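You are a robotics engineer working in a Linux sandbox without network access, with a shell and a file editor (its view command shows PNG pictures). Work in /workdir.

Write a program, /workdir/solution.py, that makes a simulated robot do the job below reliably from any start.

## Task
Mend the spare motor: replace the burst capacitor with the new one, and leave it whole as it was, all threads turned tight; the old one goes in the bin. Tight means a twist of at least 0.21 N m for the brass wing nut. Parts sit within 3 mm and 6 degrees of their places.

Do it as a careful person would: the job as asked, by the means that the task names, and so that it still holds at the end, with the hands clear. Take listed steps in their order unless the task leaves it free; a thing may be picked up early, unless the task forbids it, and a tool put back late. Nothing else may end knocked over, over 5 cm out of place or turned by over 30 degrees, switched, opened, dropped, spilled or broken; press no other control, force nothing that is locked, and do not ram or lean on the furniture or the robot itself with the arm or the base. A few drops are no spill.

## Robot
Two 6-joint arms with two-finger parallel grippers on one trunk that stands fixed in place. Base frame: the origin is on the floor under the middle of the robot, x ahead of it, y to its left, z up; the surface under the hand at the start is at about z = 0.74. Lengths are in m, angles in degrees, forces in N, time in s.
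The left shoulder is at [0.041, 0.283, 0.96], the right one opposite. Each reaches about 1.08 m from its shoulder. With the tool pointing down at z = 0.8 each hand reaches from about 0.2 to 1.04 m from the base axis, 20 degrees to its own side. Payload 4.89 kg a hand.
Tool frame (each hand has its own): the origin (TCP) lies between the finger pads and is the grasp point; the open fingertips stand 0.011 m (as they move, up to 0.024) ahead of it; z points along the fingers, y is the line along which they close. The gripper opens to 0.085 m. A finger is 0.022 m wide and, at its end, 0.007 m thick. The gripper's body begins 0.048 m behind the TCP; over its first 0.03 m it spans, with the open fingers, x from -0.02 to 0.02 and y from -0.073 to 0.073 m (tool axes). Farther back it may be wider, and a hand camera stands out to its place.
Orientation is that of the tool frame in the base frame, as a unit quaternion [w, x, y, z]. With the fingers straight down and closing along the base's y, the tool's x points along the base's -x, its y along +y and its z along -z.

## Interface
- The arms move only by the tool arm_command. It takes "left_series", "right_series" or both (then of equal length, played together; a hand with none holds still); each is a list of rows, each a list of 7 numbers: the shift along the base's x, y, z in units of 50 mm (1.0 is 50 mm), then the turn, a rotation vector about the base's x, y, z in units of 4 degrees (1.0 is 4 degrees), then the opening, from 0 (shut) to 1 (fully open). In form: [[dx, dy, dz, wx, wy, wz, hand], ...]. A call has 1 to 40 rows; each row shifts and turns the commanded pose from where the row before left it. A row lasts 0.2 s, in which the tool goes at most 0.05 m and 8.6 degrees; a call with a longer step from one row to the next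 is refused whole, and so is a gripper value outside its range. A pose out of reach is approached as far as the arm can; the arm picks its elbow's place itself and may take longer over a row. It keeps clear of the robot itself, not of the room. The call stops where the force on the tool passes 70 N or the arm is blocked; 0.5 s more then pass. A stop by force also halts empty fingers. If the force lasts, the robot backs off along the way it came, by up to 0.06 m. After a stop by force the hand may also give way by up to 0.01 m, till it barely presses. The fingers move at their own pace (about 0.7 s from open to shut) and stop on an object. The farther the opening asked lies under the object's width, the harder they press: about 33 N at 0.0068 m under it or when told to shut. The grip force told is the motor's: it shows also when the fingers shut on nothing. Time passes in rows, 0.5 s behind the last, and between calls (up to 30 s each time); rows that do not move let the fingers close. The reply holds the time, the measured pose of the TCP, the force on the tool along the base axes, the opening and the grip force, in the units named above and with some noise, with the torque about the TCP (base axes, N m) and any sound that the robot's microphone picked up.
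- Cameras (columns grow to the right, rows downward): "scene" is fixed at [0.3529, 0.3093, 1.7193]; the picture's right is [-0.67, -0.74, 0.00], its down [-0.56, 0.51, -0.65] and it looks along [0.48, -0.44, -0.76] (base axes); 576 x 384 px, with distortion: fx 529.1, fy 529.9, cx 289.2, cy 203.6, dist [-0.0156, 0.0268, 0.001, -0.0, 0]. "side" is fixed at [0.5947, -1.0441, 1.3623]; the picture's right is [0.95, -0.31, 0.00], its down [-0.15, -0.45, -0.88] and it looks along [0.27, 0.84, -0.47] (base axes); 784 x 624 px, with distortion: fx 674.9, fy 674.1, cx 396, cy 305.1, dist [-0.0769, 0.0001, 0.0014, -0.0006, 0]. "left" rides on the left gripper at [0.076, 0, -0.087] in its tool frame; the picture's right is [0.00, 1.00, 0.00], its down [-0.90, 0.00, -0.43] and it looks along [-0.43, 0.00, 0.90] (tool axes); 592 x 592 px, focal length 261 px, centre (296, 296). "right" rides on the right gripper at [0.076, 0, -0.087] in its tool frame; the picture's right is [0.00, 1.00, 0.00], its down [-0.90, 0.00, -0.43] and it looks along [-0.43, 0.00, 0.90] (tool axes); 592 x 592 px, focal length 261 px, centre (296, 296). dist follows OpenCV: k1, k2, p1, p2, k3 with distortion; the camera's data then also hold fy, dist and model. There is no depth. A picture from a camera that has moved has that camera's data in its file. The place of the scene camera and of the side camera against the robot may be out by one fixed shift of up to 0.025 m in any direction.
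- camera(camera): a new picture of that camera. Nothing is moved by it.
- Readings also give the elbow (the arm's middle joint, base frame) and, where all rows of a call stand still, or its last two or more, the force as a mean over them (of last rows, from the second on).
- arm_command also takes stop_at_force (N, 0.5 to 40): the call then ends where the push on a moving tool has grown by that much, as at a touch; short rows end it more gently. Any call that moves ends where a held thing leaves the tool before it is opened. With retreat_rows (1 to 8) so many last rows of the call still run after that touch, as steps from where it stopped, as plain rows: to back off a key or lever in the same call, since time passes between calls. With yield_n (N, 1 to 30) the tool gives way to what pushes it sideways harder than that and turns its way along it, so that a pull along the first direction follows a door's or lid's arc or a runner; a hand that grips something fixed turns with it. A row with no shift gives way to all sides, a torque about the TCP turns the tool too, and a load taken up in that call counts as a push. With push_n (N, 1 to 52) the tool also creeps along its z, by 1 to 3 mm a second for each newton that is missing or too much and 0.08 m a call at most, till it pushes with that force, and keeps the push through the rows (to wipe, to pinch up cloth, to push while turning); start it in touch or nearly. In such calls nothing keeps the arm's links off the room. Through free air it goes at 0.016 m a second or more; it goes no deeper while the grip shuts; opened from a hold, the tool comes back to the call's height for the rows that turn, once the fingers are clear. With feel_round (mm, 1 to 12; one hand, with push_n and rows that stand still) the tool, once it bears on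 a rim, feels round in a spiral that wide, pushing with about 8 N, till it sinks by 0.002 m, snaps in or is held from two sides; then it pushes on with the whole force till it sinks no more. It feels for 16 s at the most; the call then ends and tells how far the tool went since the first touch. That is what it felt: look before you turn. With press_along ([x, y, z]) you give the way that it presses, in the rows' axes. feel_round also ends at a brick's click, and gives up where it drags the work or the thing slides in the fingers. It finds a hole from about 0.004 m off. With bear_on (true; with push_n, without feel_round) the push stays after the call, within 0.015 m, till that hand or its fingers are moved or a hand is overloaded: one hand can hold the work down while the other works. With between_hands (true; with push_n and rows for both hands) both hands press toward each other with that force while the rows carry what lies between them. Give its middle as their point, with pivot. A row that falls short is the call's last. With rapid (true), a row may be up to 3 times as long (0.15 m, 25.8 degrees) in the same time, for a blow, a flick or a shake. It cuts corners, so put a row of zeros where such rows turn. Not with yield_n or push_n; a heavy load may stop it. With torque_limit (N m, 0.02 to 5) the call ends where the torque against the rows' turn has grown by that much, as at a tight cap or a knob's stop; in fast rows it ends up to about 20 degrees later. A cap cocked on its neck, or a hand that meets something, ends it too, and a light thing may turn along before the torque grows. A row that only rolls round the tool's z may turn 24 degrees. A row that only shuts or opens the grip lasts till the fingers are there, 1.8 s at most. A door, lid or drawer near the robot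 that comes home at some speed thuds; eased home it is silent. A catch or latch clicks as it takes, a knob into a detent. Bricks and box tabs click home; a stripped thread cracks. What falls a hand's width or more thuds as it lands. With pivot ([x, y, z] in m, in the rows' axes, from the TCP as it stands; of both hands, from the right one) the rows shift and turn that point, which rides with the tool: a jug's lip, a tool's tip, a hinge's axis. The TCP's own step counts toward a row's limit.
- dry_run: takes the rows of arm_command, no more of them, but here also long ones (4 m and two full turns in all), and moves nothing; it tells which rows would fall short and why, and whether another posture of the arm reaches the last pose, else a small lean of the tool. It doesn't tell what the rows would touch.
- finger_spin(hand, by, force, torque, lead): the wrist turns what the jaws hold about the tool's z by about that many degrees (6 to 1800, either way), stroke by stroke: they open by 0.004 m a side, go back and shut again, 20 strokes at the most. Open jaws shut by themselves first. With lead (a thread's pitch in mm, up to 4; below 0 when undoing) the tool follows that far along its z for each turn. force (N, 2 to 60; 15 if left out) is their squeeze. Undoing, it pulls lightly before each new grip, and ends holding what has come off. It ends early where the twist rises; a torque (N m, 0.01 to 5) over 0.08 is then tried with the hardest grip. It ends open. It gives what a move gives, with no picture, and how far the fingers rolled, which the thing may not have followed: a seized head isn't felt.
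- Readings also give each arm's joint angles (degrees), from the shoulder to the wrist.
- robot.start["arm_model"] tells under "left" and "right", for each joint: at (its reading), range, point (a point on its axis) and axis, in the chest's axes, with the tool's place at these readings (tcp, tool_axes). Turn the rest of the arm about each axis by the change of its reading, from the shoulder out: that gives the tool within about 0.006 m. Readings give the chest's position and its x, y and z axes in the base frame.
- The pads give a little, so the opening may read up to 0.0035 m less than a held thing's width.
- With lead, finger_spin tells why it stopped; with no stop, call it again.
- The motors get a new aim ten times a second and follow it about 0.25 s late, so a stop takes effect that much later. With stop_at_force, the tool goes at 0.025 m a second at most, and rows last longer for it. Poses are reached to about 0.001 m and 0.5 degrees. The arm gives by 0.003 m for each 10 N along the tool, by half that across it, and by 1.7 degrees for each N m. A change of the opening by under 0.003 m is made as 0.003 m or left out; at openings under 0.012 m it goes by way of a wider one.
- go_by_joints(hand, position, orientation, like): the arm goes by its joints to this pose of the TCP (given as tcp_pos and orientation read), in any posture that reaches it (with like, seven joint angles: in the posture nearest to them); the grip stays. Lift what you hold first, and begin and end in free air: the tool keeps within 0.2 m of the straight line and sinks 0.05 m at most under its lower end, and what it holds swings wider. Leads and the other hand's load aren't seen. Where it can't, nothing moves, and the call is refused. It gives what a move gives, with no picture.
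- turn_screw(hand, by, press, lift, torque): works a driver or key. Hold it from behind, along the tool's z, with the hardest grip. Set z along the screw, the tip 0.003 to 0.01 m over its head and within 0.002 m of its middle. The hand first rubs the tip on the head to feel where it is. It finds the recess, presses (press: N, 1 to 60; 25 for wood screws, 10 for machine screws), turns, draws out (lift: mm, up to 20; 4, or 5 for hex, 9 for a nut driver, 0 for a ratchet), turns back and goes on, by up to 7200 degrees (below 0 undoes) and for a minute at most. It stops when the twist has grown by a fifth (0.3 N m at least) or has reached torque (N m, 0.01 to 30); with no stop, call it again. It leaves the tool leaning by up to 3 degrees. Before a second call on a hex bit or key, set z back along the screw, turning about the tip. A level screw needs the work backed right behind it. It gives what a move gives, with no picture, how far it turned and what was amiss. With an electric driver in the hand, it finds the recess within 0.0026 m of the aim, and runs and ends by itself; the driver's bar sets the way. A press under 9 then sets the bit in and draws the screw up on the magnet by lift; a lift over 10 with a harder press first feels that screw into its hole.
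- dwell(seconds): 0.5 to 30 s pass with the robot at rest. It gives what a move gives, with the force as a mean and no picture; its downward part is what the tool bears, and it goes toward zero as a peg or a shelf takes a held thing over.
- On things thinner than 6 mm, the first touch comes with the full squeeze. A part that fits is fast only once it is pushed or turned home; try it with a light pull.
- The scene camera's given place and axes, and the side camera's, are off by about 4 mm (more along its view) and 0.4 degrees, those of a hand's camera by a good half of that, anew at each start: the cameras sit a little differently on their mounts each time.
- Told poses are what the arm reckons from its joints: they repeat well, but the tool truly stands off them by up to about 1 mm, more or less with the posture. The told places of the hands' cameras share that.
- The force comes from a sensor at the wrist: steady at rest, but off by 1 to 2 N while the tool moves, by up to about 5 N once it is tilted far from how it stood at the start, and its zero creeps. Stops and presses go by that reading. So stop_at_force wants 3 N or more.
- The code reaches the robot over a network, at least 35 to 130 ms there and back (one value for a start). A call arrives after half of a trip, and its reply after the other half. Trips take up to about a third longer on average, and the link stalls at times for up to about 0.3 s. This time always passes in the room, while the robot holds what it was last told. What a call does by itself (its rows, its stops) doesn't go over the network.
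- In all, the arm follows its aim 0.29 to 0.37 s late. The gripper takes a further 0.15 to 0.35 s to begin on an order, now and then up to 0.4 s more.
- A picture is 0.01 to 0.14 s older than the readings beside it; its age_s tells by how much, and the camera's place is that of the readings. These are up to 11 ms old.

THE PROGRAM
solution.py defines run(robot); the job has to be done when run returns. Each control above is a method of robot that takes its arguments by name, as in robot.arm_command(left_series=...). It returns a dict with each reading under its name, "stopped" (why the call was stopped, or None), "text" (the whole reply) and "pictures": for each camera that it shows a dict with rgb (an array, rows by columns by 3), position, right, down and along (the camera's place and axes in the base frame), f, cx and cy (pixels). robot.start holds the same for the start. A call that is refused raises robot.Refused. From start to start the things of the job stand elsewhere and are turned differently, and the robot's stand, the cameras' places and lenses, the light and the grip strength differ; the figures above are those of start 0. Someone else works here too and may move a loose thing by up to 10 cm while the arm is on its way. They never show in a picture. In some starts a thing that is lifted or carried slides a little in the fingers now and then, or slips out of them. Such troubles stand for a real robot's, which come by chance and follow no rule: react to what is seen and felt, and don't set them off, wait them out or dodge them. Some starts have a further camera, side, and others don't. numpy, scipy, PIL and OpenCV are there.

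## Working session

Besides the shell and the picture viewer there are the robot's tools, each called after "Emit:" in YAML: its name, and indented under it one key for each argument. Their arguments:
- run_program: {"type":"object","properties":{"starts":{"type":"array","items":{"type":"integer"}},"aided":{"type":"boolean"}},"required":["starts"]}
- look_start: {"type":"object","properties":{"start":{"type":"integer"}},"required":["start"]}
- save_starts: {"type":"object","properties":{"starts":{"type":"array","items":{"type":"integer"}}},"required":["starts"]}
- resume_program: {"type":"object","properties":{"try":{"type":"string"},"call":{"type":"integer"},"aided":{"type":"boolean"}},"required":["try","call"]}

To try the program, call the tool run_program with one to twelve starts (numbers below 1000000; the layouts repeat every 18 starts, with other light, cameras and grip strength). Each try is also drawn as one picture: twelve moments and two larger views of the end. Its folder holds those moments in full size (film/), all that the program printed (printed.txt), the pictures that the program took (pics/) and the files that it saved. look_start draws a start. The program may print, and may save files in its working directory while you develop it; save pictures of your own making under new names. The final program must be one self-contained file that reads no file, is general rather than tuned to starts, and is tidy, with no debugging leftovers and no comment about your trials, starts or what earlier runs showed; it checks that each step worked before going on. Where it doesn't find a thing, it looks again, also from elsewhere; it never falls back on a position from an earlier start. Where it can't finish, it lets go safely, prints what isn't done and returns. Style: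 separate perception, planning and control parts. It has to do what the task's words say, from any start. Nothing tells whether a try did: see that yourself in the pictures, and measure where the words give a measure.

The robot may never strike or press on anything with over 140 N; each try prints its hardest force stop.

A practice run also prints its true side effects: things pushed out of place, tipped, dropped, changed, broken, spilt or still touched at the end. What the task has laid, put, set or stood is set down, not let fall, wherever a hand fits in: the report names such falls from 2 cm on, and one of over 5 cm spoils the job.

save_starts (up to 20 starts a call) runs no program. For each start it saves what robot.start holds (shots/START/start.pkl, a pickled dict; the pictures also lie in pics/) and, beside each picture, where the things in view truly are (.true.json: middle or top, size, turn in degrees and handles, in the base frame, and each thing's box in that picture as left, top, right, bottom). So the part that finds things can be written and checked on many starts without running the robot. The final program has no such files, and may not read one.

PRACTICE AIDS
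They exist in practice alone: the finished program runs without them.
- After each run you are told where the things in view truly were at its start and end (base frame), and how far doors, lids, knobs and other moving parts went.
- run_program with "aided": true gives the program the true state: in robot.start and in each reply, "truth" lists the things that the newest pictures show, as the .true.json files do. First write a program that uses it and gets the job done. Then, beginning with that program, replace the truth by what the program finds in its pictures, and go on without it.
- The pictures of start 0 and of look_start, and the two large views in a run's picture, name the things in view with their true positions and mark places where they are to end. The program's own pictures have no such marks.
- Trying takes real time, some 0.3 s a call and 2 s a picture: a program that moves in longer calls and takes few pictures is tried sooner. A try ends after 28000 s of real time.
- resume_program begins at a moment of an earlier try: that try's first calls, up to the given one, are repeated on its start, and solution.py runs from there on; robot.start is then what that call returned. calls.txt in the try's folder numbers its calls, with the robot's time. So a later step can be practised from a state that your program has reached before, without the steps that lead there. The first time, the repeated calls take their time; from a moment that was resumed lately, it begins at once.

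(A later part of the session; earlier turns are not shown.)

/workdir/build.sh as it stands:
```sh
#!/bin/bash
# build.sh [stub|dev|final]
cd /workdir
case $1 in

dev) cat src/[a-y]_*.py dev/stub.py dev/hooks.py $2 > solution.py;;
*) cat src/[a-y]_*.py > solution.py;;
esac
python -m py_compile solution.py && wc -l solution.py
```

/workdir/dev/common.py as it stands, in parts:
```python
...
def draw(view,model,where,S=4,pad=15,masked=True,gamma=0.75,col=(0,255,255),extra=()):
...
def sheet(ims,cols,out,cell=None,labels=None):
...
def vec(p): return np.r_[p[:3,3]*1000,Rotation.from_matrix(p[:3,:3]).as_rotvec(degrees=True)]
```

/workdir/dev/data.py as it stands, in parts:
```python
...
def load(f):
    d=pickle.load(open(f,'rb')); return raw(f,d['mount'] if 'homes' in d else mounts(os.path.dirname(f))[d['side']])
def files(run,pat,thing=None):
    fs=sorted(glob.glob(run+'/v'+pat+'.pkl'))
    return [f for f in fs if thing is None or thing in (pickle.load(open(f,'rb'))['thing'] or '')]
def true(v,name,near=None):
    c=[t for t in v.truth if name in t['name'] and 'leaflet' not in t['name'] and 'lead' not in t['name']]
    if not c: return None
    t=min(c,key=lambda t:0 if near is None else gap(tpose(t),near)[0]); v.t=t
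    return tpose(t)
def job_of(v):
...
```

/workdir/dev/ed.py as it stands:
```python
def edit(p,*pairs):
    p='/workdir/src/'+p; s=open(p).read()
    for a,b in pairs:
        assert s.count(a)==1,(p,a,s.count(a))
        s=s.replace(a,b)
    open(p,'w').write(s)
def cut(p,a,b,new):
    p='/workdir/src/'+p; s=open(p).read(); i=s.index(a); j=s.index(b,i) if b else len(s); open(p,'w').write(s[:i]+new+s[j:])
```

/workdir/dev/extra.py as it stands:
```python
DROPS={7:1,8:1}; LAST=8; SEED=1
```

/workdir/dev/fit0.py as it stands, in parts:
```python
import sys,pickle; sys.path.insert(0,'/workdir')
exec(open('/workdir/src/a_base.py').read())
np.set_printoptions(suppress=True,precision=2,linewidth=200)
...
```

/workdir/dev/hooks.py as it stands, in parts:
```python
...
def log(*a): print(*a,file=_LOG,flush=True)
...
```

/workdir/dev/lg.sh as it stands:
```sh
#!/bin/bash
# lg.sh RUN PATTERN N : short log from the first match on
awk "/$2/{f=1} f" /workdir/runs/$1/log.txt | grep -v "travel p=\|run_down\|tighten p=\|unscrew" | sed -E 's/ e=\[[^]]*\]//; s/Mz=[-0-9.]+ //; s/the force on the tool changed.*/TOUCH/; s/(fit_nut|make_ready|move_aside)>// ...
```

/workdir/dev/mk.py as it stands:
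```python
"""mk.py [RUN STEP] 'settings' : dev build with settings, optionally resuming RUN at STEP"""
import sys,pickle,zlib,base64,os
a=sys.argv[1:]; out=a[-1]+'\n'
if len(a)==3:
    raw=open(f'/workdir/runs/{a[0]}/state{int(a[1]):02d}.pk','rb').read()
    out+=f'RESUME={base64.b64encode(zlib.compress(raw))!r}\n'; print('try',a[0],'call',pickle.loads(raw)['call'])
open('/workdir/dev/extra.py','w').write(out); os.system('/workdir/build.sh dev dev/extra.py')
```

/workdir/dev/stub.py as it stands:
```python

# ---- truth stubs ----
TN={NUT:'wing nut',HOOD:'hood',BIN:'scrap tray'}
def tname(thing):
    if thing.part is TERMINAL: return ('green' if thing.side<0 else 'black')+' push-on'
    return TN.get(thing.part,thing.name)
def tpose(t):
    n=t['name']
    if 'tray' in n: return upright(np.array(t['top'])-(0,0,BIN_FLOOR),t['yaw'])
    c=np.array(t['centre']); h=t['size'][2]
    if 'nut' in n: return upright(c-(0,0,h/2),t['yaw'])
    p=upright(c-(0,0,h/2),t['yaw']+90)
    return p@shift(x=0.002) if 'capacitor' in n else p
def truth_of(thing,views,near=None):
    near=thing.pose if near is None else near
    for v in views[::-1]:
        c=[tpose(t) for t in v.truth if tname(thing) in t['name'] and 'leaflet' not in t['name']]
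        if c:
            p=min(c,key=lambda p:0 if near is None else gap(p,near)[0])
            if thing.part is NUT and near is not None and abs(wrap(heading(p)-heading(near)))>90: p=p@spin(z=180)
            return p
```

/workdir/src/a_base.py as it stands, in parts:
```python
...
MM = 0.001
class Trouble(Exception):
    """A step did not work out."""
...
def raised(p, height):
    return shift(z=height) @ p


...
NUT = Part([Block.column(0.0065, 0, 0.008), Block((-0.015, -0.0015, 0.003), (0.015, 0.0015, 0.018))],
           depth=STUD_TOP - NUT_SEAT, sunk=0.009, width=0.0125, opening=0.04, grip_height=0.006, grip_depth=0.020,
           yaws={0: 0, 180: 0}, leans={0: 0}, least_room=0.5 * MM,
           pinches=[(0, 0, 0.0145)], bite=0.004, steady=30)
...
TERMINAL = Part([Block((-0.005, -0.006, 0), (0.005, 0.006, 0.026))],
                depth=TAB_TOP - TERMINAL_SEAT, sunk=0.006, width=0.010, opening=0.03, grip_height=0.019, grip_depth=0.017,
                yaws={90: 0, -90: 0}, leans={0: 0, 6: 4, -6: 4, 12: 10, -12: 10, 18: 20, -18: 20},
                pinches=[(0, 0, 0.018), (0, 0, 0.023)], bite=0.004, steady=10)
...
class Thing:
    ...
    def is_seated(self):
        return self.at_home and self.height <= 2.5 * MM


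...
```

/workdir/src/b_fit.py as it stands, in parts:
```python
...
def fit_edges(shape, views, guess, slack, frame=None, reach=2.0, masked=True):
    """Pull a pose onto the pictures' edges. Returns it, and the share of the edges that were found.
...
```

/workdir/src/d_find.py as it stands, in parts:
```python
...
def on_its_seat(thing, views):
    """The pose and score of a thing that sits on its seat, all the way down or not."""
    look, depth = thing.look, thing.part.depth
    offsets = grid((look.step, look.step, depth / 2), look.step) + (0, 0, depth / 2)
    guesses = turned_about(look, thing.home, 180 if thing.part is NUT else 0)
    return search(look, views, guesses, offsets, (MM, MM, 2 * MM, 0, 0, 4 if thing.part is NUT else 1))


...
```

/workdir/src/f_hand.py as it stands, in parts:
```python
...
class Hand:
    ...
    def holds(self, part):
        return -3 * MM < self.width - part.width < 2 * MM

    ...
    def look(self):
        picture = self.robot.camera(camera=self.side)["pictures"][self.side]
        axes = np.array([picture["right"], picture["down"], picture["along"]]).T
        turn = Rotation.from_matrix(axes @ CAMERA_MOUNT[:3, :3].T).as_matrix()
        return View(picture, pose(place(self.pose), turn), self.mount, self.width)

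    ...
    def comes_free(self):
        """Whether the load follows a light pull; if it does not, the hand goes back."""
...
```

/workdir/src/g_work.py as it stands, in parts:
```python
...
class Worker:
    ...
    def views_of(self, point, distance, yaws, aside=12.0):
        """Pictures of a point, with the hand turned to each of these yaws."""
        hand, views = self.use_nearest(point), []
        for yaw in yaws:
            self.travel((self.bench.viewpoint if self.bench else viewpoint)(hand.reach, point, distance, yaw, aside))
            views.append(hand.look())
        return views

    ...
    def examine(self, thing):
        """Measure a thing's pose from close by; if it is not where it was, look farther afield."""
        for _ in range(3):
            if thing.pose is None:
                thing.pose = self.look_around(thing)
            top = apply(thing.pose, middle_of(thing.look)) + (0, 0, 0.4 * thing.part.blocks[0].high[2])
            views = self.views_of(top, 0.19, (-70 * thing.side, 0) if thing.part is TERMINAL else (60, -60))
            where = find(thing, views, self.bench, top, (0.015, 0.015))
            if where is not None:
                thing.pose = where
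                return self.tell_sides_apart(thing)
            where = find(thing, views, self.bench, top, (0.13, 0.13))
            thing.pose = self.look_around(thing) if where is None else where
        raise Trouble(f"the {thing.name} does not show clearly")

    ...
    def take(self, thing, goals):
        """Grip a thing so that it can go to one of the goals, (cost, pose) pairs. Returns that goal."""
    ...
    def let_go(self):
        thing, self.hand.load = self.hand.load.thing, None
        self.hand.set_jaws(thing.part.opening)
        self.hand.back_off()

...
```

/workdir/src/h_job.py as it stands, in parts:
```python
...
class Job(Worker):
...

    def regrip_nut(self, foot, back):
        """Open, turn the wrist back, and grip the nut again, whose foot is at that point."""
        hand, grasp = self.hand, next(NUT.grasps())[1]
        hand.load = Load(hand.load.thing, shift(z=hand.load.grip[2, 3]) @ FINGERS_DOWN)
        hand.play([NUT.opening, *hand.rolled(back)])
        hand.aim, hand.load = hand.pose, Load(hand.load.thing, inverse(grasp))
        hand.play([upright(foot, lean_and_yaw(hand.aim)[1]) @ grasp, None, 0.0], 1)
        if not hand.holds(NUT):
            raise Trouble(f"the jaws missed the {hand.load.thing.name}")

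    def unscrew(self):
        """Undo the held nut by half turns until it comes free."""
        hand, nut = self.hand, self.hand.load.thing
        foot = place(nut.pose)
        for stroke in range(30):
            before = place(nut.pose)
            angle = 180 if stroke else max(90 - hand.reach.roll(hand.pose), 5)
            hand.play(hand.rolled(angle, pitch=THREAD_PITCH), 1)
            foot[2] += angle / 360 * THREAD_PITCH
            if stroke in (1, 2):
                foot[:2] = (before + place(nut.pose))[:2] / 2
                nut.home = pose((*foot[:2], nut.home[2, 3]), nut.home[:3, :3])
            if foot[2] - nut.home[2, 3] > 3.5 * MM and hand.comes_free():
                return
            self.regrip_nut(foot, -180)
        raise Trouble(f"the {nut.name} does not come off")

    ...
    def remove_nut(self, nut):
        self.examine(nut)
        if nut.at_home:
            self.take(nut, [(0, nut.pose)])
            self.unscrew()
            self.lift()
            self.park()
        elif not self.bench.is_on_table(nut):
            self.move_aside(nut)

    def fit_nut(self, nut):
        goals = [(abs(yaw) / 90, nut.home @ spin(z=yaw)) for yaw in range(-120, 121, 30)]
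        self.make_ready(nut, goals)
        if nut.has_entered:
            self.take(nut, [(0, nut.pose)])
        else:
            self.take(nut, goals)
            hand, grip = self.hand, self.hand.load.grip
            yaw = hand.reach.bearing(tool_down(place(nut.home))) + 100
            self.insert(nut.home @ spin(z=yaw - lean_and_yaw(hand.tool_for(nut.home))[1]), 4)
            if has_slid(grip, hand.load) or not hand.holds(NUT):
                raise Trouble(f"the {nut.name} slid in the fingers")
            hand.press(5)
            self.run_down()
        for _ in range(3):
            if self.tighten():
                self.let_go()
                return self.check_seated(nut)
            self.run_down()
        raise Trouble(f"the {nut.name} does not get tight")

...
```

```bash
cd /workdir && grep -B20 "372 l remove_nut>unscrew>comes_free" runs/041_start9/log.txt | cut -c1-200; grep -A28 "383 l remove_nut>examine" runs/041_start9/log.txt | cut -c1-200 | tail -24
```

```text
330 l remove_nut>unscrew>comes_free p=[754.8   5.6 923.7] e=[ 0.  -0.  -2.9] yaw=68.2 lean=[-0.2  0.1] F=[0.1, 0.3, -8.3] Mz=-0.01 w=12.7 h=6.4  
330 l remove_nut>unscrew>comes_free p=[754.8   5.6 923.7] e=[ 0.  -0.   0.1] yaw=68.2 lean=[-0.2  0.1] F=[-0.5, 0.7, 0.2] Mz=-0.02 w=12.7 h=6.4  
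334 l remove_nut>unscrew>regrip_nut p=[754.9   5.5 924.1] e=[ 0.1 -0.1  0.5] yaw=-111.5 lean=[-0.  -0.2] F=[0.5, -0.1, -0.4] Mz=-0.02 w=39.5 h=6.8  
336 l remove_nut>unscrew>regrip_nut p=[754.9   5.6 922.9] e=[ 0.1 -0.  -0.7] yaw=-111.3 lean=[-0.  0.] F=[0.0, 0.1, -0.8] Mz=0.0 w=12.7 h=5.6  
339 l remove_nut>unscrew p=[755.    5.7 923.4] e=[ 0.2  0.1 -0.7] yaw=68.4 lean=[-0.1  0.1] F=[1.6, -0.2, -2.8] Mz=0.0 w=12.7 h=6.1  
340 l remove_nut>unscrew>comes_free p=[754.8   5.6 923.8] e=[ 0.  -0.  -3.3] yaw=68.4 lean=[-0.   0.3] F=[0.7, -0.2, -9.1] Mz=0.0 w=12.7 h=6.5  
341 l remove_nut>unscrew>comes_free p=[754.8   5.6 923.8] e=[ 0.  -0.  -0.3] yaw=68.4 lean=[-0.   0.3] F=[0.2, 0.2, -4.6] Mz=-0.01 w=12.7 h=6.5  
345 l remove_nut>unscrew>regrip_nut p=[755.1   5.6 925.3] e=[ 0.3 -0.   1.2] yaw=-111.8 lean=[-0.1  0.1] F=[0.0, 0.4, -1.0] Mz=0.0 w=39.5 h=8.0  
347 l remove_nut>unscrew>regrip_nut p=[755.1   6.2 924.4] e=[0.3 0.6 0.3] yaw=-111.6 lean=[-0.1  0.1] F=[2.2, -0.5, 0.7] Mz=0.01 w=12.7 h=7.1  
350 l remove_nut>unscrew p=[754.6   5.2 924.5] e=[-0.2 -0.4 -0.1] yaw=68.4 lean=[ 0. -0.] F=[3.5, -1.9, 1.7] Mz=-0.01 w=12.7 h=7.2  
352 l remove_nut>unscrew>comes_free p=[754.6   5.2 924.5] e=[-0.2 -0.4 -3.1] yaw=68.4 lean=[ 0. -0.] F=[4.2, -2.3, -3.6] Mz=0.01 w=12.7 h=7.2  
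353 l remove_nut>unscrew>comes_free p=[754.6   5.2 924.5] e=[-0.2 -0.4 -0.1] yaw=68.4 lean=[-0.1 -0.1] F=[3.4, -1.9, 1.5] Mz=-0.01 w=12.7 h=7.2  
356 l remove_nut>unscrew>regrip_nut p=[754.2   5.9 923.9] e=[-0.6  0.3 -0.7] yaw=-111.8 lean=[ 0.1 -0.2] F=[0.8, -0.2, 0.1] Mz=0.0 w=39.5 h=6.6  
358 l remove_nut>unscrew>regrip_nut p=[754.8   5.5 925.4] e=[ 0.  -0.1  0.8] yaw=-111.6 lean=[-0.4  0.3] F=[-1.1, -0.3, 1.7] Mz=-0.02 w=12.7 h=8.1  
361 l remove_nut>unscrew p=[754.9   6.2 929.4] e=[0.1 0.6 4.3] yaw=68.7 lean=[ 0.1 -0.5] F=[-1.9, 0.9, 8.1] Mz=-0.03 w=3.1 h=12.1  
362 l remove_nut>unscrew>comes_free p=[754.9   6.2 929.4] e=[0.1 0.6 1.3] yaw=68.7 lean=[ 0.1 -0.3] F=[-0.1, -0.2, 2.8] Mz=-0.02 w=3.1 h=12.1  
363 l remove_nut>unscrew>comes_free p=[754.9   6.2 929.4] e=[0.1 0.6 4.3] yaw=68.6 lean=[ 0.1 -0.5] F=[-1.0, 0.4, 8.2] Mz=-0.01 w=3.1 h=12.1  
366 l remove_nut>unscrew>regrip_nut p=[755.5   5.6 925.5] e=[ 0.7 -0.   0.4] yaw=-111.8 lean=[0.1 0.3] F=[-0.2, 0.7, -0.2] Mz=0.01 w=40.0 h=8.2  
368 l remove_nut>unscrew>regrip_nut p=[754.5   5.6 925.8] e=[-0.3 -0.   0.7] yaw=-111.5 lean=[-0.3 -0.1] F=[1.8, -0.3, 1.4] Mz=0.03 w=12.7 h=8.5  
371 l remove_nut>unscrew p=[754.7   5.8 926.3] e=[-0.1  0.2  0.7] yaw=68.8 lean=[ 0. -0.] F=[0.8, -0.2, 2.7] Mz=-0.03 w=12.7 h=9.0  
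372 l remove_nut>unscrew>comes_free p=[755.    5.9 929.4] e=[0.2 0.3 0.8] yaw=68.5 lean=[0.1 0.1] F=[0.4, -0.2, 2.1] Mz=0.03 w=3.1 h=12.1  
395 l remove_nut>take>grip>travel p=[754.9   5.8 955.7] e=[ 0.1 -0.1 -0.3] yaw=-111.8 lean=[-0.1  0.2] F=[1.0, 0.2, 0.9] Mz=0.01 w=40.0   
  LOOK 025_l_remove_nut-grip left wing nut [([0.755, 0.006, 0.905], 68.0, 0), ([0.633, -0.158, 0.749], 180.0, 0)]
  adjusted left wing nut [755.3   7.  900. ] y67.4 t0 [0.69] 0.1s ERR [0.3 1.  4. ] -0.6
397 l remove_nut>take>grip p=[754.7   7.3 945.4] e=[-0.6  0.3 -0.6] yaw=-112.3 lean=[-0.1  0.2] F=[0.9, 0.8, 0.0] Mz=0.01 w=40.0   
399 l remove_nut>take>grip>creep p=[755.5   6.8 925.4] e=[ 0.2 -0.2 -0.6] yaw=-112.3 lean=[-0.1  0.2] F=[0.2, -0.5, 0.0] Mz=0.01 w=40.0   
401 l remove_nut>take>grip>set_jaws p=[755.4   6.9 925.4] e=[ 0.1 -0.1 -0.6] yaw=-112.3 lean=[-0.1  0.2] F=[-0.1, 0.0, 0.0] Mz=0.01 w=12.7   
403 l remove_nut>unscrew p=[754.4   4.8 926. ] e=[-1.2 -2.4 -0.5] yaw=68.8 lean=[-0.3 -0. ] F=[-1.4, -6.6, -0.5] Mz=-0.04 w=12.7 h=9.3  
405 l remove_nut>unscrew>comes_free p=[754.4   4.8 926. ] e=[-1.2 -2.4 -3.5] yaw=68.8 lean=[-0.3 -0. ] F=[-0.1, -7.1, -5.7] Mz=-0.03 w=12.7 h=9.3  
406 l remove_nut>unscrew>comes_free p=[754.4   4.8 926. ] e=[-1.2 -2.4 -0.5] yaw=68.8 lean=[-0.3 -0. ] F=[-0.8, -6.6, -0.6] Mz=-0.02 w=12.7 h=9.3  
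409 l remove_nut>unscrew>regrip_nut p=[755.5   7.5 926.5] e=[-0.1  0.3 -0. ] yaw=-111.3 lean=[-0.1  0.2] F=[0.7, -0.1, 0.2] Mz=0.0 w=39.5 h=9.8  
412 l remove_nut>unscrew>regrip_nut p=[755.2   6.6 926.4] e=[-0.2 -0.4 -0.1] yaw=-111.2 lean=[ 0.3 -0.2] F=[0.3, 0.0, 0.5] Mz=0.0 w=12.7 h=9.1  
414 l remove_nut>unscrew p=[754.7   5.1 927.1] e=[-0.7 -1.9  0.1] yaw=68.8 lean=[-0.2  0.3] F=[-1.1, -4.4, 0.1] Mz=0.01 w=12.7 h=9.8  
415 l remove_nut>unscrew>comes_free p=[754.6   5.3 929.1] e=[-0.8 -1.7 -0.9] yaw=68.8 lean=[-0.3  0.2] F=[0.8, -5.5, -2.1] Mz=-0.02 w=12.7 h=11.8  
417 l remove_nut>lift p=[756.1   6.5 936.8] e=[ 0.7 -0.5  0.6] yaw=68.8 lean=[-0.1  0.2] F=[0.4, 0.8, -0.5] Mz=-0.02 w=12.7 h=19.5  
424 l remove_nut>park>set_down>bring>travel p=[633.4  57.4 790.1] e=[-0.  -0.3  0.8] yaw=0.2 lean=[ 0. -0.] F=[0.3, 1.0, -0.4] Mz=0.01 w=12.7 h=-127.2  
  LOOK 026_l_remove_nut-bring left wing nut [([0.635, 0.057, 0.77], 1.0, 0), ([0.633, -0.158, 0.749], 180.0, 0)]
  held left wing nut [ 0.1 -0.   0.5] 0.4 [0.6, 0.62] 0.2s ERR [-1.7  0.4  2.6] -0.3
425 l remove_nut>park>set_down>bring>creep p=[633.3  57.4 782.2] e=[-0.3 -0.3  0.4] yaw=-0.3 lean=[-0. -0.] F=[0.8, 0.2, 0.4] Mz=0.0 w=12.7 h=-135.6  
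427 l remove_nut>park>set_down>lower p=[633.5  57.2 769.5] e=[0. 0. 0.] yaw=-0.3 lean=[-0. -0.] F=[1.2, -0.6, 0.6] Mz=-0.01 w=12.7 h=-148.3  the force on the tool changed by as much as was asked; the 
429 l remove_nut>park>set_down>let_go>set_jaws p=[633.5  57.2 769.5] e=[0. 0. 0.] yaw=-0.3 lean=[-0. -0.] F=[0.9, -0.2, 0.3] Mz=-0.02 w=39.5   
432 l remove_nut>park>set_down>let_go>back_off p=[633.3  57.3 809.3] e=[-0.2  0.1 -0.2] yaw=-0.3 lean=[-0. -0.] F=[0.3, 0.4, -0.6] Mz=0.0 w=39.5   
STEP 4 take off the hood call 191 state 4
436 l remove_hood>examine>views_of>use_nearest>use>withdraw>travel p=[ 499.6  329.8 1120. ] e=[-0.2 -0.2 -0.1] yaw=-0.3 lean=[0.1 0.2] F=[0.8, 0.4, 0.3] Mz=0.0 w=85.3   
442 r remove_hood>examine>views_of>travel p=[770.  -23.3 997. ] e=[-0.9  0.2  0.6] yaw=60.2 lean=[-0.  -0.2] F=[0.4, 0.4, 0.3] Mz=0.01 w=85.3   
```

```bash
cd /workdir && for r in runs/027_* runs/041_* runs/02[3-6]_*; do [ -f $r/log.txt ] || continue; echo -n "$(basename $r) "; grep -h "  mount" $r/log.txt | tr -d '\n' | sed 's/mount//g'; grep -h "adjusted hood" $r/log.txt | head -1 | sed -E 's/.*ERR/ hood/' | tr '\n' ' '; grep -h "find \(right\|left\) wing nut" $r/log.txt | head -2 | sed -E 's/.*ERR/nut/' | tr '\n' ' '; echo; done; grep -n "find left wing\|find right wing" runs/041_start9/log.txt | cut -c1-200
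```

```text
027_start2    [ 74.2  -0.7 -81.9]   [ 79.4  -0.6 -89.1] hood [ 0.7 -1.   1.9] -0.1 nut [ 0.8 -1.   0.6] 0.1 nut [ 0.  -0.8 -0. ] -0.7 
027_start3    [ 77.5  -2.2 -85.3]   [ 76.6   0.2 -85.1] hood [-0.2 -0.5  0.7] 0.0 nut [-0.1 -0.3 -0.7] 0.3 nut [ 0.  -0.3 -0.7] 0.4 
027_start4    [ 75.1  -1.2 -83.3]   [ 75.7  -1.6 -88.9] hood [ 0.4 -1.   1.1] 0.0 nut [ 0.6 -1.1  0.5] -0.5 nut [0.2 0.  1.1] 0.1 
027_start5    [ 74.1   1.5 -86.7]   [ 75.7   1.3 -87.4] hood [ 0.6 -0.   0.6] -0.1 nut [ 0.7 -0.1  0.3] -0.2 nut [ 0.5 -0.1 -0.4] -0.4 
041_start6    [ 75.2   1.3 -89.1]   [ 75.7  -2.3 -89.1] hood [-0.2 -0.3  0.2] 0.0 nut [-0.2 -0.2 -0.7] -0.3 nut [-0.2 -0.4  0.9] -0.5 
041_start7    [ 75.   -0.4 -86.6]   [ 73.1  -0.1 -86.3] hood [-0.2 -0.1  0.7] -0.0 nut [-0.  -0.3  0.1] -0.0 nut [-0.1 -0.3  0.1] 0.2 
041_start8    [ 77.3   0.7 -88.9]   [ 75.6  -1.7 -86.6] hood [ 0.8 -0.8  0.2] 0.2 nut [ 0.7 -0.9  0.5] -0.3 nut [ 0.9 -0.9 -0. ] 0.5 
041_start9    [ 76.2   0.6 -86. ]   [ 74.7   1.9 -88.3] hood [ 0.2 -0.5  0.3] -0.1 nut [-0.1 -0.5  1.2] 0.0 nut [-0.  -0.3  3.2] -0.1 
023_start15 
024_start15 
025_start15 
026_start15 
50:  find right wing nut (0.015, 0.015) [ 754.9 -106.5  892.2] y-90.0 t0 [0.62, 0.08, 0.12, 0.06, 0.08, 0.11, 0.07, 0.09, 0.11, 0.61] 1.4s ERR [-0.1 -0.5  1.2] 0.0
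123:  find left wing nut (0.015, 0.015) [755.    5.7 894.2] y-90.1 t0 [0.63, 0.43, 0.11, 0.09, 0.11, 0.09, 0.1, 0.1, 0.1, 0.1, 0.66] 1.7s ERR [-0.  -0.3  3.2] -0.1
192:  find left wing nut (0.015, 0.015) [754.8   5.9 900. ] y68.0 t0 [0.48, 0.09, 0.1, 0.09, 0.1, 0.08, 0.72, 0.21, 0.2, 0.14, 0.13, 0.13, 0.13, 0.12] 3.4s ERR [-0.2 -0.1  4. ] -0.0
```

```bash
cd /workdir && sed -n 119,130p runs/041_start9/log.txt | cut -c1-200; cat > dev/t30.py <<'E'
exec(open('/workdir/dev/data.py').read())
R='/workdir/runs/041_start9'
fs=[f for f in files(R,'*remove_nut-examine','left')]
print([os.path.basename(f) for f in fs])
ims=[]
for pair in (fs[:2],fs[2:4]):
    vs=[load(f) for f in pair]; j=job_of(vs[0]); t=j.thing
    w,s=on_its_seat(t,vs); T=true(vs[0],'wing nut',w)
    print(vec(w),s,vec(T))
    for dz in np.arange(-2,5,1.):
        w2,sh=fit_edges(t.look.shape,vs,raised(T,dz*MM),(MM,MM,0.01*MM,0,0,3)); print(dz,round(sh,2),end='; ')
    print()
    ims+=[draw(v,t.look.shape,w,8,8) for v in vs]+[draw(v,t.look.shape,T,8,8) for v in vs]
sheet(ims,4,'a',cell=(440,440))
E
python dev/t30.py
```

```text
251 l remove_nut>examine>views_of>travel p=[ 771.8   32.3 1000.4] e=[ 0.8 -0.2 -0.7] yaw=60.1 lean=[-0.1  0.2] F=[-0.2, -0.2, -0.6] Mz=0.01 w=85.3   
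  LOOK 020_l_remove_nut-examine left wing nut [([0.755, 0.006, 0.9], -90.0, 0), ([0.633, -0.158, 0.749], 180.0, 0)]
255 l remove_nut>examine>views_of>travel p=[ 771.3  -21.8 1001.1] e=[ 0.3 -0.2  0. ] yaw=-60.0 lean=[ 0.3 -0. ] F=[0.6, -0.3, 0.5] Mz=0.0 w=85.3   
  LOOK 021_l_remove_nut-examine left wing nut [([0.755, 0.006, 0.9], -90.0, 0), ([0.633, -0.158, 0.749], 180.0, 0)]
  find left wing nut (0.015, 0.015) [755.    5.7 894.2] y-90.1 t0 [0.63, 0.43, 0.11, 0.09, 0.11, 0.09, 0.1, 0.1, 0.1, 0.1, 0.66] 1.7s ERR [-0.  -0.3  3.2] -0.1
261 l remove_nut>take>grip>travel p=[755.8   5.6 950. ] e=[ 0.8 -0.1 -0.2] yaw=-90.2 lean=[-0.  0.] F=[0.8, 0.1, 0.5] Mz=0.01 w=40.0   
  LOOK 022_l_remove_nut-grip left wing nut [([0.755, 0.006, 0.9], -90.0, 0), ([0.633, -0.158, 0.749], 180.0, 0)]
  adjusted left wing nut [755.    6.7 894.2] y-90.8 t0 [0.72] 0.1s ERR [-0.   0.7  3.2] -0.8
262 l remove_nut>take>grip p=[754.9   6.1 939.9] e=[-0.1 -0.6 -0.3] yaw=-90.6 lean=[-0.  0.] F=[0.8, -0.5, 0.9] Mz=0.01 w=40.0   
265 l remove_nut>take>grip>creep p=[755.7   6.  920.1] e=[ 0.7 -0.7 -0.1] yaw=-90.6 lean=[-0.  0.] F=[0.8, 0.1, 0.7] Mz=0.03 w=40.0   
266 l remove_nut>take>grip>creep p=[754.9   6.6 920.1] e=[-0.1 -0.1 -0.1] yaw=-90.6 lean=[-0.  0.] F=[0.7, 0.6, 0.2] Mz=0.01 w=40.0   
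268 l remove_nut>take>grip>set_jaws p=[754.8   6.6 920.1] e=[-0.2 -0.1 -0.1] yaw=-90.6 lean=[-0.  0.] F=[-0.4, 0.8, -0.1] Mz=0.02 w=12.7   
['v020_l_remove_nut-examine.pkl', 'v021_l_remove_nut-examine.pkl', 'v023_l_remove_nut-examine.pkl', 'v024_l_remove_nut-examine.pkl']
[754.98   5.74 894.2   -0.    -0.   -90.08] 0.6638705505710945 [755.   6. 891.   0.   0. -90.]
-2.0 0.56; -1.0 0.59; 0.0 0.61; 1.0 0.63; 2.0 0.65; 3.0 0.66; 4.0 0.65; 
[754.81   5.91 900.01   0.     0.    67.99] 0.7195048850662483 [755.   6. 896.   0.   0.  68.]
-2.0 0.55; -1.0 0.55; 0.0 0.58; 1.0 0.62; 2.0 0.68; 3.0 0.72; 4.0 0.72; 
```

View /workdir/v/a.png

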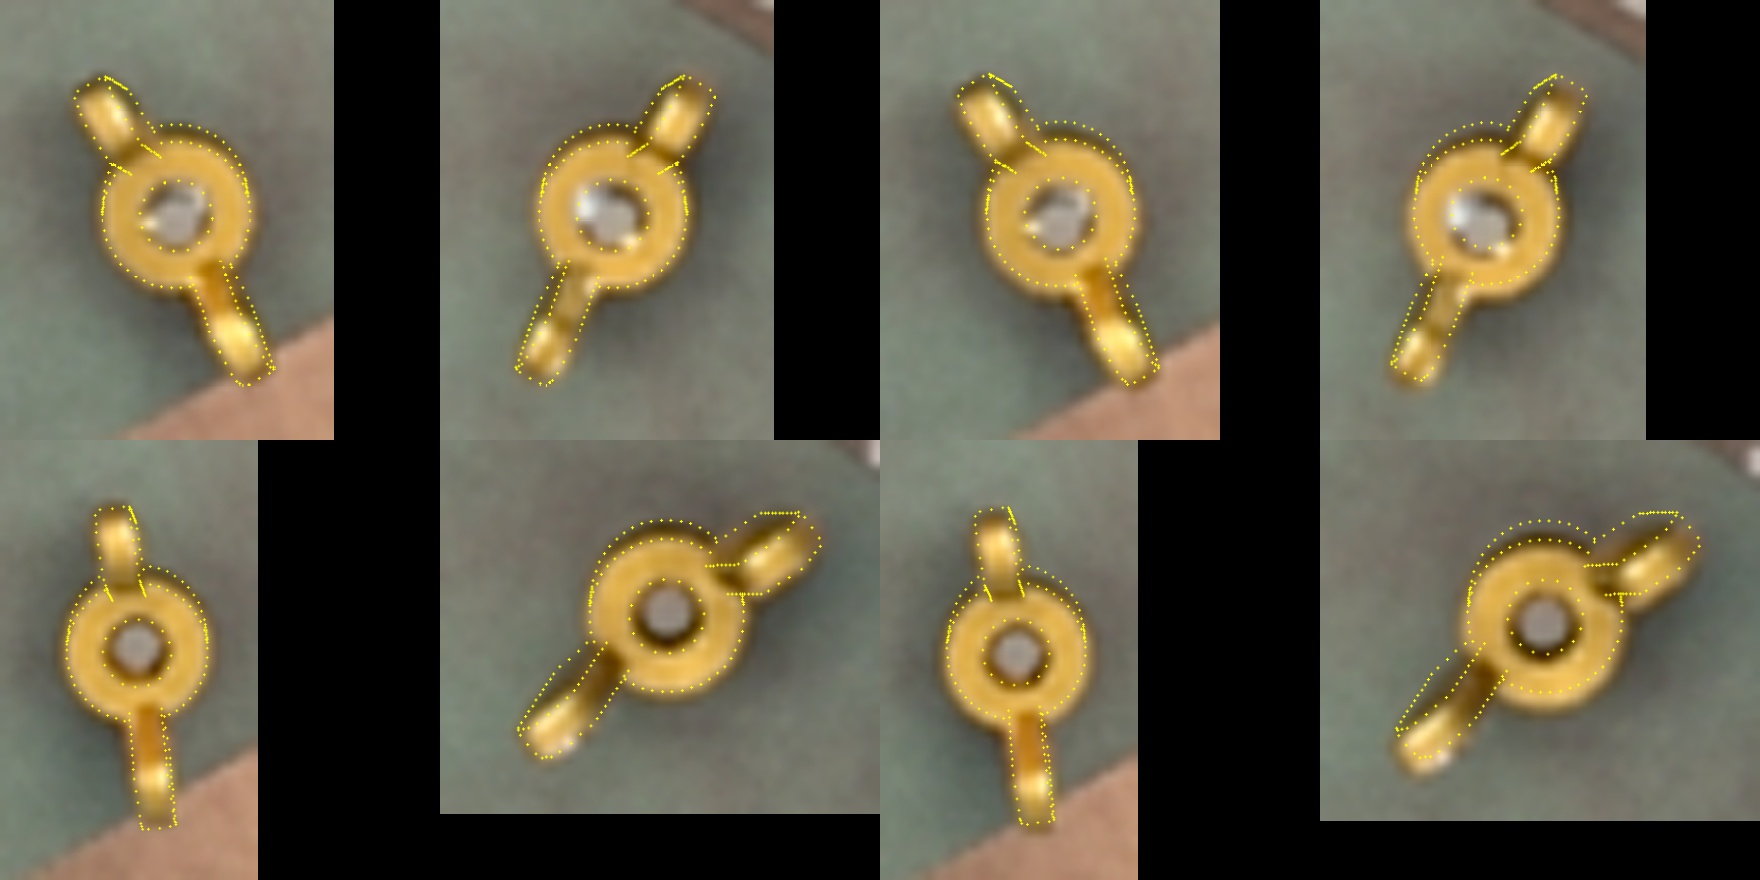

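```bash
cd /workdir && python - <<'E'
import glob,re,collections,numpy as np
D=collections.defaultdict(list)
for f in sorted(glob.glob('runs/0[12][0-9]_*/log.txt')+glob.glob('runs/041*/log.txt')):
    if int(f[5:8])<18: continue
    for l in open(f):
        m=re.match(r'  find (.*?) \(0.015, 0.015\) \[(.*?)\] y\S+ t0 .*ERR \[(.*?)\]',l)
        if m:
            p=np.array(m[2].split(),float); e=np.array(m[3].split(),float)
            name=m[1].replace('right ','').replace('left ','')
            seat=p[2]>755
            D[name,seat].append((e[2],f[5:-8]))
for k,v in D.items():
    z=np.array([a for a,_ in v]); print(k,len(z),'mean %.1f sd %.1f'%(z.mean(),z.std()),np.percentile(z,[0,5,50,95,100]).round(1),sorted(v)[-2:])
E
```

```text
('bin', np.False_) 43 mean -1.7 sd 0.5 [-2.3 -2.3 -1.8 -1.2  0.6] [(np.float64(-1.1), '041_start6'), (np.float64(0.6), '027_start4')]
('new capacitor', np.False_) 41 mean 0.1 sd 0.5 [-1.1 -0.6  0.   0.7  1.5] [(np.float64(1.4), '027_start2'), (np.float64(1.5), '027_start2')]
('wing nut', np.True_) 85 mean 0.3 sd 0.8 [-1.4 -0.8  0.2  1.4  4. ] [(np.float64(3.2), '041_start9'), (np.float64(4.0), '041_start9')]
('hood', np.True_) 30 mean 0.5 sd 0.6 [-0.5 -0.4  0.4  1.7  1.9] [(np.float64(1.8), '027_start2'), (np.float64(1.9), '027_start2')]
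('burst capacitor', np.False_) 15 mean -1.5 sd 1.7 [-4.2 -4.2 -0.5  0.4  0.4] [(np.float64(0.4), '027_start3'), (np.float64(0.4), '041_start9')]
('new capacitor', np.True_) 14 mean -0.3 sd 0.5 [-1.  -0.9 -0.4  0.5  1. ] [(np.float64(0.2), '019_start8'), (np.float64(1.0), '027_start2')]
('hood', np.False_) 15 mean 1.3 sd 1.6 [-0.2 -0.1  0.7  4.5  4.5] [(np.float64(4.5), '019_start1'), (np.float64(4.5), '019_start1')]
('wing nut', np.False_) 27 mean 0.4 sd 0.5 [-0.3 -0.2  0.2  1.3  1.7] [(np.float64(1.4), '028_start2'), (np.float64(1.7), '027_start2')]
('burst capacitor', np.True_) 1 mean -0.9 sd 0.0 [-0.9 -0.9 -0.9 -0.9 -0.9] [(np.float64(-0.9), '041_start6')]
```

```bash
cd /workdir && cat > /tmp/e.py <<'E'
exec(open('/workdir/dev/ed.py').read())
edit('a_base.py',('self.height <= 2.5 * MM','self.height <= 4 * MM'))
edit('g_work.py',
('''            views = self.views_of(top, 0.19, (-70 * thing.side, 0) if thing.part is TERMINAL else (60, -60))
''','''            yaws = (-70 * thing.side, 0) if thing.part is TERMINAL else (60, -60)
            views = self.views_of(top, 0.19, yaws, 0 if thing.part is NUT and thing.at_home else 12)
'''))
edit('h_job.py',
('''            if foot[2] - nut.home[2, 3] > 3.5 * MM and hand.comes_free():
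                return
''','''            free = foot[2] - nut.home[2, 3] > 3.5 * MM and hand.comes_free()
            if not hand.holds(NUT):
                self.let_go()
                raise Trouble(f"the {nut.name} slid in the fingers")
            if free:
                return
'''),
('''        if nut.at_home:
            self.take(nut, [(0, nut.pose)])
            self.unscrew()
''','''        if nut.at_home:
            self.take_on_stud(nut)
            self.unscrew()
'''),
('''        if nut.has_entered:
            self.take(nut, [(0, nut.pose)])
''','''        if nut.has_entered:
            self.take_on_stud(nut)
'''),
('''    def regrip_nut(self''','''    def take_on_stud(self, nut):
        """Grip a nut on its stud, rather too low than too high, so that the pads cover its hub."""
        nut.pose = raised(nut.pose, -np.clip(nut.height, 0, 2 * MM))
        self.take(nut, [(0, nut.pose)])

    def regrip_nut(self'''))
E
python /tmp/e.py; grep -n "has_entered\|is_seated\|\.height" src/*.py | cut -c1-170
```

```text
src/a_base.py:212:        return np.hypot(*(self.pose - self.home)[:2, 3]) < 5 * MM and -0.02 < self.height < self.part.depth
src/a_base.py:219:    def has_entered(self):
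src/a_base.py:220:        return self.at_home and self.height <= self.part.sunk
src/a_base.py:223:    def is_seated(self):
src/a_base.py:224:        return self.at_home and self.height <= 4 * MM
src/g_work.py:106:        if not thing.is_seated:
src/g_work.py:216:            hand.lower(thing.height + 3 * MM, force)
src/g_work.py:217:            if not thing.has_entered:
src/g_work.py:219:                hand.lower(thing.height + 3 * MM, force)
src/g_work.py:220:            if thing.has_entered:
src/g_work.py:235:        elif hand.load.thing.has_entered:
src/h_job.py:78:        nut.pose = raised(nut.pose, -np.clip(nut.height, 0, 2 * MM))
src/h_job.py:129:        if nut.height > 4 * MM:
src/h_job.py:157:        if nut.has_entered:
src/h_job.py:191:            if hood.is_seated:
src/h_job.py:201:        if not hood.is_seated:
src/h_job.py:276:        if not new.is_seated:
```

```bash
cd /workdir && python dev/mk.py 'DROPS={5:1,6:1,9:1,10:1}; LAST=10; SEED=2'
```

```text
2103 solution.py
```

Emit:
run_program:
  starts: [9,10,11,12]
  aided: true

```text
start 9: the program ran to its end; ended at 668 s after 250 calls; force stops 0; side effects: none; picture: runs/042_start9/film.png
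truly, at the start (base frame, m): new capacitor middle [0.728, -0.283, 0.789], turned 179.0 degrees; green terminal hood middle [0.755, -0.05, 0.881], turned -90.0 degrees; brass wing nut middle [0.755, 0.006, 0.9], turned -90.0 degrees; brass wing nut middle [0.755, -0.106, 0.9], turned -90.0 degrees; burst capacitor middle [0.753, -0.05, 0.813], turned -90.0 degrees; scrap tray top [0.864, 0.227, 0.744], turned -113.0 degrees; black motor lead middle [0.81, 0.004, 0.829]; green motor lead middle [0.81, -0.105, 0.829]
truly, at the end (base frame, m): new capacitor middle [0.728, -0.283, 0.789], turned 179.0 degrees; green terminal hood middle [0.646, 0.214, 0.773], turned -90.0 degrees; black push-on terminal middle [0.738, 0.041, 0.765], turned -142.0 degrees; green push-on terminal middle [0.765, -0.181, 0.774], turned -75.0 degrees; brass wing nut middle [0.634, 0.058, 0.749], turned -1.0 degrees; brass wing nut middle [0.632, -0.158, 0.749], turned 180.0 degrees; burst capacitor middle [0.753, -0.05, 0.813], turned -90.0 degrees; scrap tray top [0.864, 0.227, 0.744], turned -113.0 degrees
  drop right terminal [ -0. -12. 138.]
  trouble: the right terminal slipped out of the fingers 465
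  drop left terminal [ 35.  90. 146.]
  trouble: the left terminal slipped out of the fingers 542
  trouble: no hand can get at the left terminal 552
  trouble: no hand can get at the left terminal 571
  trouble: no hand can get at the left terminal 593
  trouble: no hand can get at the left terminal 618
  trouble: no hand can get at the left terminal 643
Stopped because no hand can get at the left terminal. Not done: pull the left terminal; put the burst capacitor in the bin; seat the new capacitor; push on the right terminal; push on the left terminal.

start 10: the program ran to its end; ended at 1271 s after 522 calls; force stops 0; side effects: none; picture: runs/042_start10/film.png
truly, at the start (base frame, m): new capacitor middle [0.726, -0.028, 0.789], turned -70.0 degrees; green terminal hood middle [0.805, 0.0, 0.881], turned -90.0 degrees; brass wing nut middle [0.805, 0.056, 0.9], turned -90.0 degrees; brass wing nut middle [0.805, -0.056, 0.9], turned -90.0 degrees; burst capacitor middle [0.803, 0.0, 0.813], turned -90.0 degrees; scrap tray top [0.905, 0.336, 0.744], turned -71.0 degrees; green motor lead middle [0.86, -0.055, 0.829]
truly, at the end (base frame, m): new capacitor middle [0.726, -0.028, 0.789], turned -70.0 degrees; green terminal hood middle [0.802, -0.289, 0.773], turned -91.0 degrees; black push-on terminal middle [0.805, 0.012, 0.866], turned -90.0 degrees; green push-on terminal middle [0.811, -0.127, 0.765], turned -71.0 degrees; brass wing nut middle [0.682, 0.108, 0.749], turned -1.0 degrees; brass wing nut middle [0.693, -0.156, 0.749], turned 115.0 degrees; burst capacitor middle [0.803, 0.0, 0.813], turned -90.0 degrees; scrap tray top [0.905, 0.336, 0.744], turned -71.0 degrees
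  trouble: the right wing nut slipped out of the fingers 235
  drop right terminal [  14. -130.   85.]
  trouble: the right terminal slipped out of the fingers 480
  trouble: the right terminal slid in the fingers 539
  trouble: the right terminal does not stay upright 776
  trouble: the right terminal does not stay upright 995
  trouble: the right terminal does not stay upright 1201
  trouble: the right terminal is not where it was 1260
Stopped because the right terminal is not where it was. Not done: pull the right terminal; pull the left terminal; put the burst capacitor in the bin; seat the new capacitor; push on the right terminal; push on the left terminal.

start 11: the program ran to its end; ended at 1343 s after 576 calls; force stops 0; side effects: none; picture: runs/042_start11/film.png
truly, at the start (base frame, m): new capacitor middle [0.731, 0.032, 0.789], turned 160.0 degrees; green terminal hood middle [0.855, 0.0, 0.881], turned -90.0 degrees; brass wing nut middle [0.855, 0.056, 0.9], turned -90.0 degrees; brass wing nut middle [0.855, -0.056, 0.9], turned -90.0 degrees; burst capacitor middle [0.853, 0.0, 0.813], turned -90.0 degrees; scrap tray top [0.928, 0.32, 0.744], turned -111.0 degrees
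truly, at the end (base frame, m): new capacitor middle [0.731, 0.032, 0.789], turned 160.0 degrees; green terminal hood middle [0.758, 0.288, 0.773], turned -90.0 degrees; black push-on terminal middle [0.855, 0.012, 0.866], turned -90.0 degrees; green push-on terminal middle [0.874, -0.123, 0.765], turned -59.0 degrees; brass wing nut middle [0.745, 0.157, 0.749], turned 0.0 degrees; brass wing nut middle [0.732, -0.108, 0.749], turned -179.0 degrees; burst capacitor middle [0.853, 0.0, 0.813], turned -90.0 degrees; scrap tray top [0.928, 0.32, 0.744], turned -111.0 degrees
  drop right terminal [ 31. -98. 143.]
  trouble: the right terminal slipped out of the fingers 457
  trouble: the right terminal is not where it was 510
  trouble: the right terminal does not stay upright 720
  trouble: the right terminal does not stay upright 926
  trouble: the right terminal does not stay upright 1125
  trouble: the right terminal does not stay upright 1333
Stopped because the right terminal does not stay upright. Not done: pull the right terminal; pull the left terminal; put the burst capacitor in the bin; seat the new capacitor; push on the right terminal; push on the left terminal.

start 12: the program ran to its end; ended at 1550 s after 673 calls; force stops 0; side effects: none; picture: runs/042_start12/film.png
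truly, at the start (base frame, m): new capacitor middle [0.884, -0.492, 0.789], turned -114.0 degrees; green terminal hood middle [0.855, -0.15, 0.881], turned -90.0 degrees; brass wing nut middle [0.855, -0.094, 0.9], turned -90.0 degrees; brass wing nut middle [0.855, -0.206, 0.9], turned -90.0 degrees; burst capacitor middle [0.853, -0.15, 0.813], turned -90.0 degrees; scrap tray top [0.799, 0.121, 0.744], turned -103.0 degrees; bin middle [0.799, 0.121, 0.765], turned -103.0 degrees
truly, at the end (base frame, m): new capacitor middle [0.884, -0.492, 0.789], turned -114.0 degrees; green terminal hood middle [0.744, -0.414, 0.773], turned -89.0 degrees; black push-on terminal middle [0.855, -0.138, 0.866], turned -90.0 degrees; green push-on terminal middle [0.857, -0.277, 0.765], turned -68.0 degrees; brass wing nut middle [0.732, -0.042, 0.749], turned -180.0 degrees; brass wing nut middle [0.733, -0.258, 0.749], turned 0.0 degrees; burst capacitor middle [0.853, -0.15, 0.813], turned -90.0 degrees; scrap tray top [0.799, 0.121, 0.744], turned -103.0 degrees
  drop right terminal [  18. -123.  131.]
  trouble: the right terminal slipped out of the fingers 461
  trouble: the right terminal does not stay upright 703
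  trouble: the right terminal does not stay upright 911
  trouble: the right terminal does not stay upright 1120
  trouble: the right terminal does not stay upright 1333
  trouble: the right terminal does not stay upright 1540
Stopped because the right terminal does not stay upright. Not done: pull the right terminal; pull the left terminal; put the burst capacitor in the bin; seat the new capacitor; push on the right terminal; push on the left terminal.
```

```bash
cd /workdir && dev/lg.sh 042_start12 "DROP" 42 200; ls runs/042_start12 | grep "png" | sed -n '28,45p' | tr '\n' ' '
```

```text
  DROP right terminal [ 873.2 -272.5  872.9] y13.5 t0 row 15/24 unit frame [  18. -123.  131.]
461 r unplug>set_down>bring p=[ 873.9 -274.6  908.8] yaw=103.3 lean=[5.8 2. ] F=[-1.0, -1.0, 0.3] w=0.0 h=18.8  
  TROUBLE the right terminal slipped out of the fingers
464 r recover>back_off p=[ 874.1 -274.7  948.6] yaw=103.3 lean=[5.8 2. ] F=[-0.8, -0.5, 0.1] w=0.0   
STEP 5 pull the right terminal call 197 state 25
  LOOK 028_r_unplug-examine right terminal [([0.838, -0.269, 0.765], -27.0, 90)]
  LOOK 029_r_unplug-examine right terminal [([0.838, -0.269, 0.765], -27.0, 90)]
  find right terminal (0.015, 0.015) None [0.12, 0.15, 0.07, 0.17, 0.17, 0.12, 0.16, 0.07] 2.4s 
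  find right terminal (0.13, 0.13) [ 845.  -257.5  768.6] y61.7 t97 [0.22, 0.21, 0.21, 0.15, 0.19, 0.06, 0.41, 0.41, 0.3, 0.28, 0.34, 0.37, 0.44, 0.44] 13.4s ERR [1.1 0.1 2. ] -1.3
  LOOK 030_r_unplug-examine right terminal [([0.838, -0.269, 0.765], -27.0, 90)]
  LOOK 031_r_unplug-examine right terminal [([0.838, -0.269, 0.765], -27.0, 90)]
  find right terminal (0.015, 0.015) [ 844.4 -257.1  768.9] y65.5 t97 [0.48, 0.48, 0.48, 0.48, 0.41, 0.41, 0.41, 0.65, 0.66, 0.66, 0.49, 0.49, 0.49] 4.0s ERR [0.8 0.2 2.4] 2.5
  LOOK 032_r_unplug-grip right terminal [([0.838, -0.269, 0.765], -27.0, 90)]
  adjusted right terminal [ 844.2 -257.9  768.9] y63.8 t97 [0.6] 0.0s ERR [ 0.2 -0.3  2.4] 0.8
510 r unplug>grip p=[ 830.8 -286.4  805.7] yaw=62.6 lean=[ 26.3 -13.6] F=[-1.2, -1.3, 0.2] w=30.5   
512 r unplug>grip>creep p=[ 835.9 -278.   788.8] yaw=62.6 lean=[ 26.3 -13.6] F=[-2.1, -1.8, 0.8] w=30.5   
514 r unplug>grip>creep p=[ 833.4 -277.4  787.9] yaw=62.6 lean=[ 26.5 -14. ] F=[-1.8, -2.0, 0.7] w=30.5   
515 r unplug>grip>lower p=[ 833.4 -277.5  786.7] yaw=62.6 lean=[ 26.7 -14. ] F=[-1.3, -1.3, 1.5] w=30.5   TOUCH
516 r unplug>grip>set_jaws p=[ 833.  -277.5  787.6] yaw=62.6 lean=[ 26.7 -14. ] F=[-1.8, -1.3, 2.6] w=12.0   
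518 r unplug>lift p=[ 833.4 -277.3  806.6] yaw=62.6 lean=[ 26.6 -14. ] F=[-2.2, -1.1, 0.0] w=12.0 h=-66.2  
522 r unplug>park>set_down>bring p=[ 848.5 -281.6  811.3] yaw=13.6 lean=[  5.3 -22.9] F=[-1.8, -1.5, -0.4] w=12.0 h=-63.9  
  LOOK 033_r_unplug-bring right terminal [([0.856, -0.28, 0.788], -76.0, 83)]
  held right terminal [-0.1 -0.  -0.2] 0.0 [0.45, 0.42] 0.0s ERR [-0.5  0.1  2.3] 0.7
523 r unplug>park>set_down>bring>creep p=[ 848.6 -281.6  803.4] yaw=13.7 lean=[  5.4 -22.7] F=[-1.5, -1.0, -0.2] w=12.0 h=-71.7  
525 r unplug>park>set_down>lower p=[ 848.6 -281.4  790.2] yaw=13.7 lean=[  5.4 -22.7] F=[-0.5, -0.8, 0.4] w=12.0 h=-84.9  TOUCH
527 r unplug>park>set_down>let_go>set_jaws p=[ 848.6 -281.3  790.2] yaw=13.7 lean=[  5.4 -22.7] F=[-1.2, -0.8, 0.2] w=30.5   
529 r unplug>park>set_down>let_go>back_off p=[ 848.5 -281.1  829.6] yaw=13.7 lean=[  5.4 -22.7] F=[-1.6, -0.9, -1.1] w=30.5   
  LOOK 034_r_unplug-examine right terminal [([0.856, -0.278, 0.766], -60.0, 90)]
  LOOK 035_r_unplug-examine right terminal [([0.856, -0.278, 0.766], -60.0, 90)]
  find right terminal (0.015, 0.015) [ 867.1 -271.2  769.1] y36.8 t98 [0.56, 0.56, 0.56, 0.43, 0.43, 0.65, 0.65, 0.65, 0.65, 0.44, 0.44, 0.44] 4.5s ERR [0.2 0.  1.3] 6.8
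  LOOK 036_r_unplug-grip right terminal [([0.856, -0.278, 0.766], -60.0, 90)]
  adjusted right terminal [ 867.5 -270.6  769.1] y36.8 t98 [0.58] 0.1s ERR [0.5 0.6 1.3] 6.8
552 r unplug>grip p=[ 834.9 -291.1  805. ] yaw=31.8 lean=[ 15.7 -25.5] F=[-1.4, -1.9, -0.8] w=30.5   
554 r unplug>grip>creep p=[ 842.9 -285.6  788.6] yaw=31.8 lean=[ 15.7 -25.5] F=[-1.9, -1.7, -0.7] w=30.5   
555 r unplug>grip>creep p=[ 844.2 -286.2  788.8] yaw=31.8 lean=[ 15.7 -25.5] F=[-1.2, -1.1, -1.0] w=30.5   
556 r unplug>grip>creep p=[ 843.7 -285.3  788.7] yaw=32.3 lean=[ 15.9 -25.4] F=[-1.8, -1.7, 0.0] w=30.5   
558 r unplug>grip>lower p=[ 843.9 -285.1  786.8] yaw=32.3 lean=[ 16.  -25.4] F=[-1.7, -1.0, 1.0] w=30.5   TOUCH
559 r unplug>grip>set_jaws p=[ 843.7 -285.4  787.6] yaw=32.4 lean=[ 16.1 -25.4] F=[-0.4, -1.5, 2.6] w=12.0   
562 r unplug>lift p=[ 843.9 -284.3  807. ] yaw=32.3 lean=[ 16.  -25.4] F=[-1.3, -1.3, -1.0] w=12.0 h=-65.6  
564 r unplug>park>set_down>bring p=[ 843.5 -281.8  812.7] yaw=10.8 lean=[  4.  -22.1] F=[-1.0, -1.7, -0.3] w=12.0 h=-63.4  
  LOOK 037_r_unplug-bring right terminal [([0.855, -0.28, 0.788], -79.0, 83)]
  held right terminal [ 0.  -0.   0.1] 0.0 [0.37, 0.37] 0.1s ERR [0.5 0.4 2.4] 4.2
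v027_r_remove_hood-bring.png v028_r_unplug-examine.png v029_r_unplug-examine.png v030_r_unplug-examine.png v031_r_unplug-examine.png v032_r_unplug-grip.png v033_r_unplug-bring.png v034_r_unplug-examine.png v035_r_unplug-examine.png v036_r_unplug-grip.png v037_r_unplug-bring.png v038_r_unplug-examine.png v039_r_unplug-examine.png v040_r_unplug-grip.png v041_r_unplug-bring.png v042_r_unplug-examine.png v043_r_unplug-examine.png v044_r_unplug-grip.png 
```

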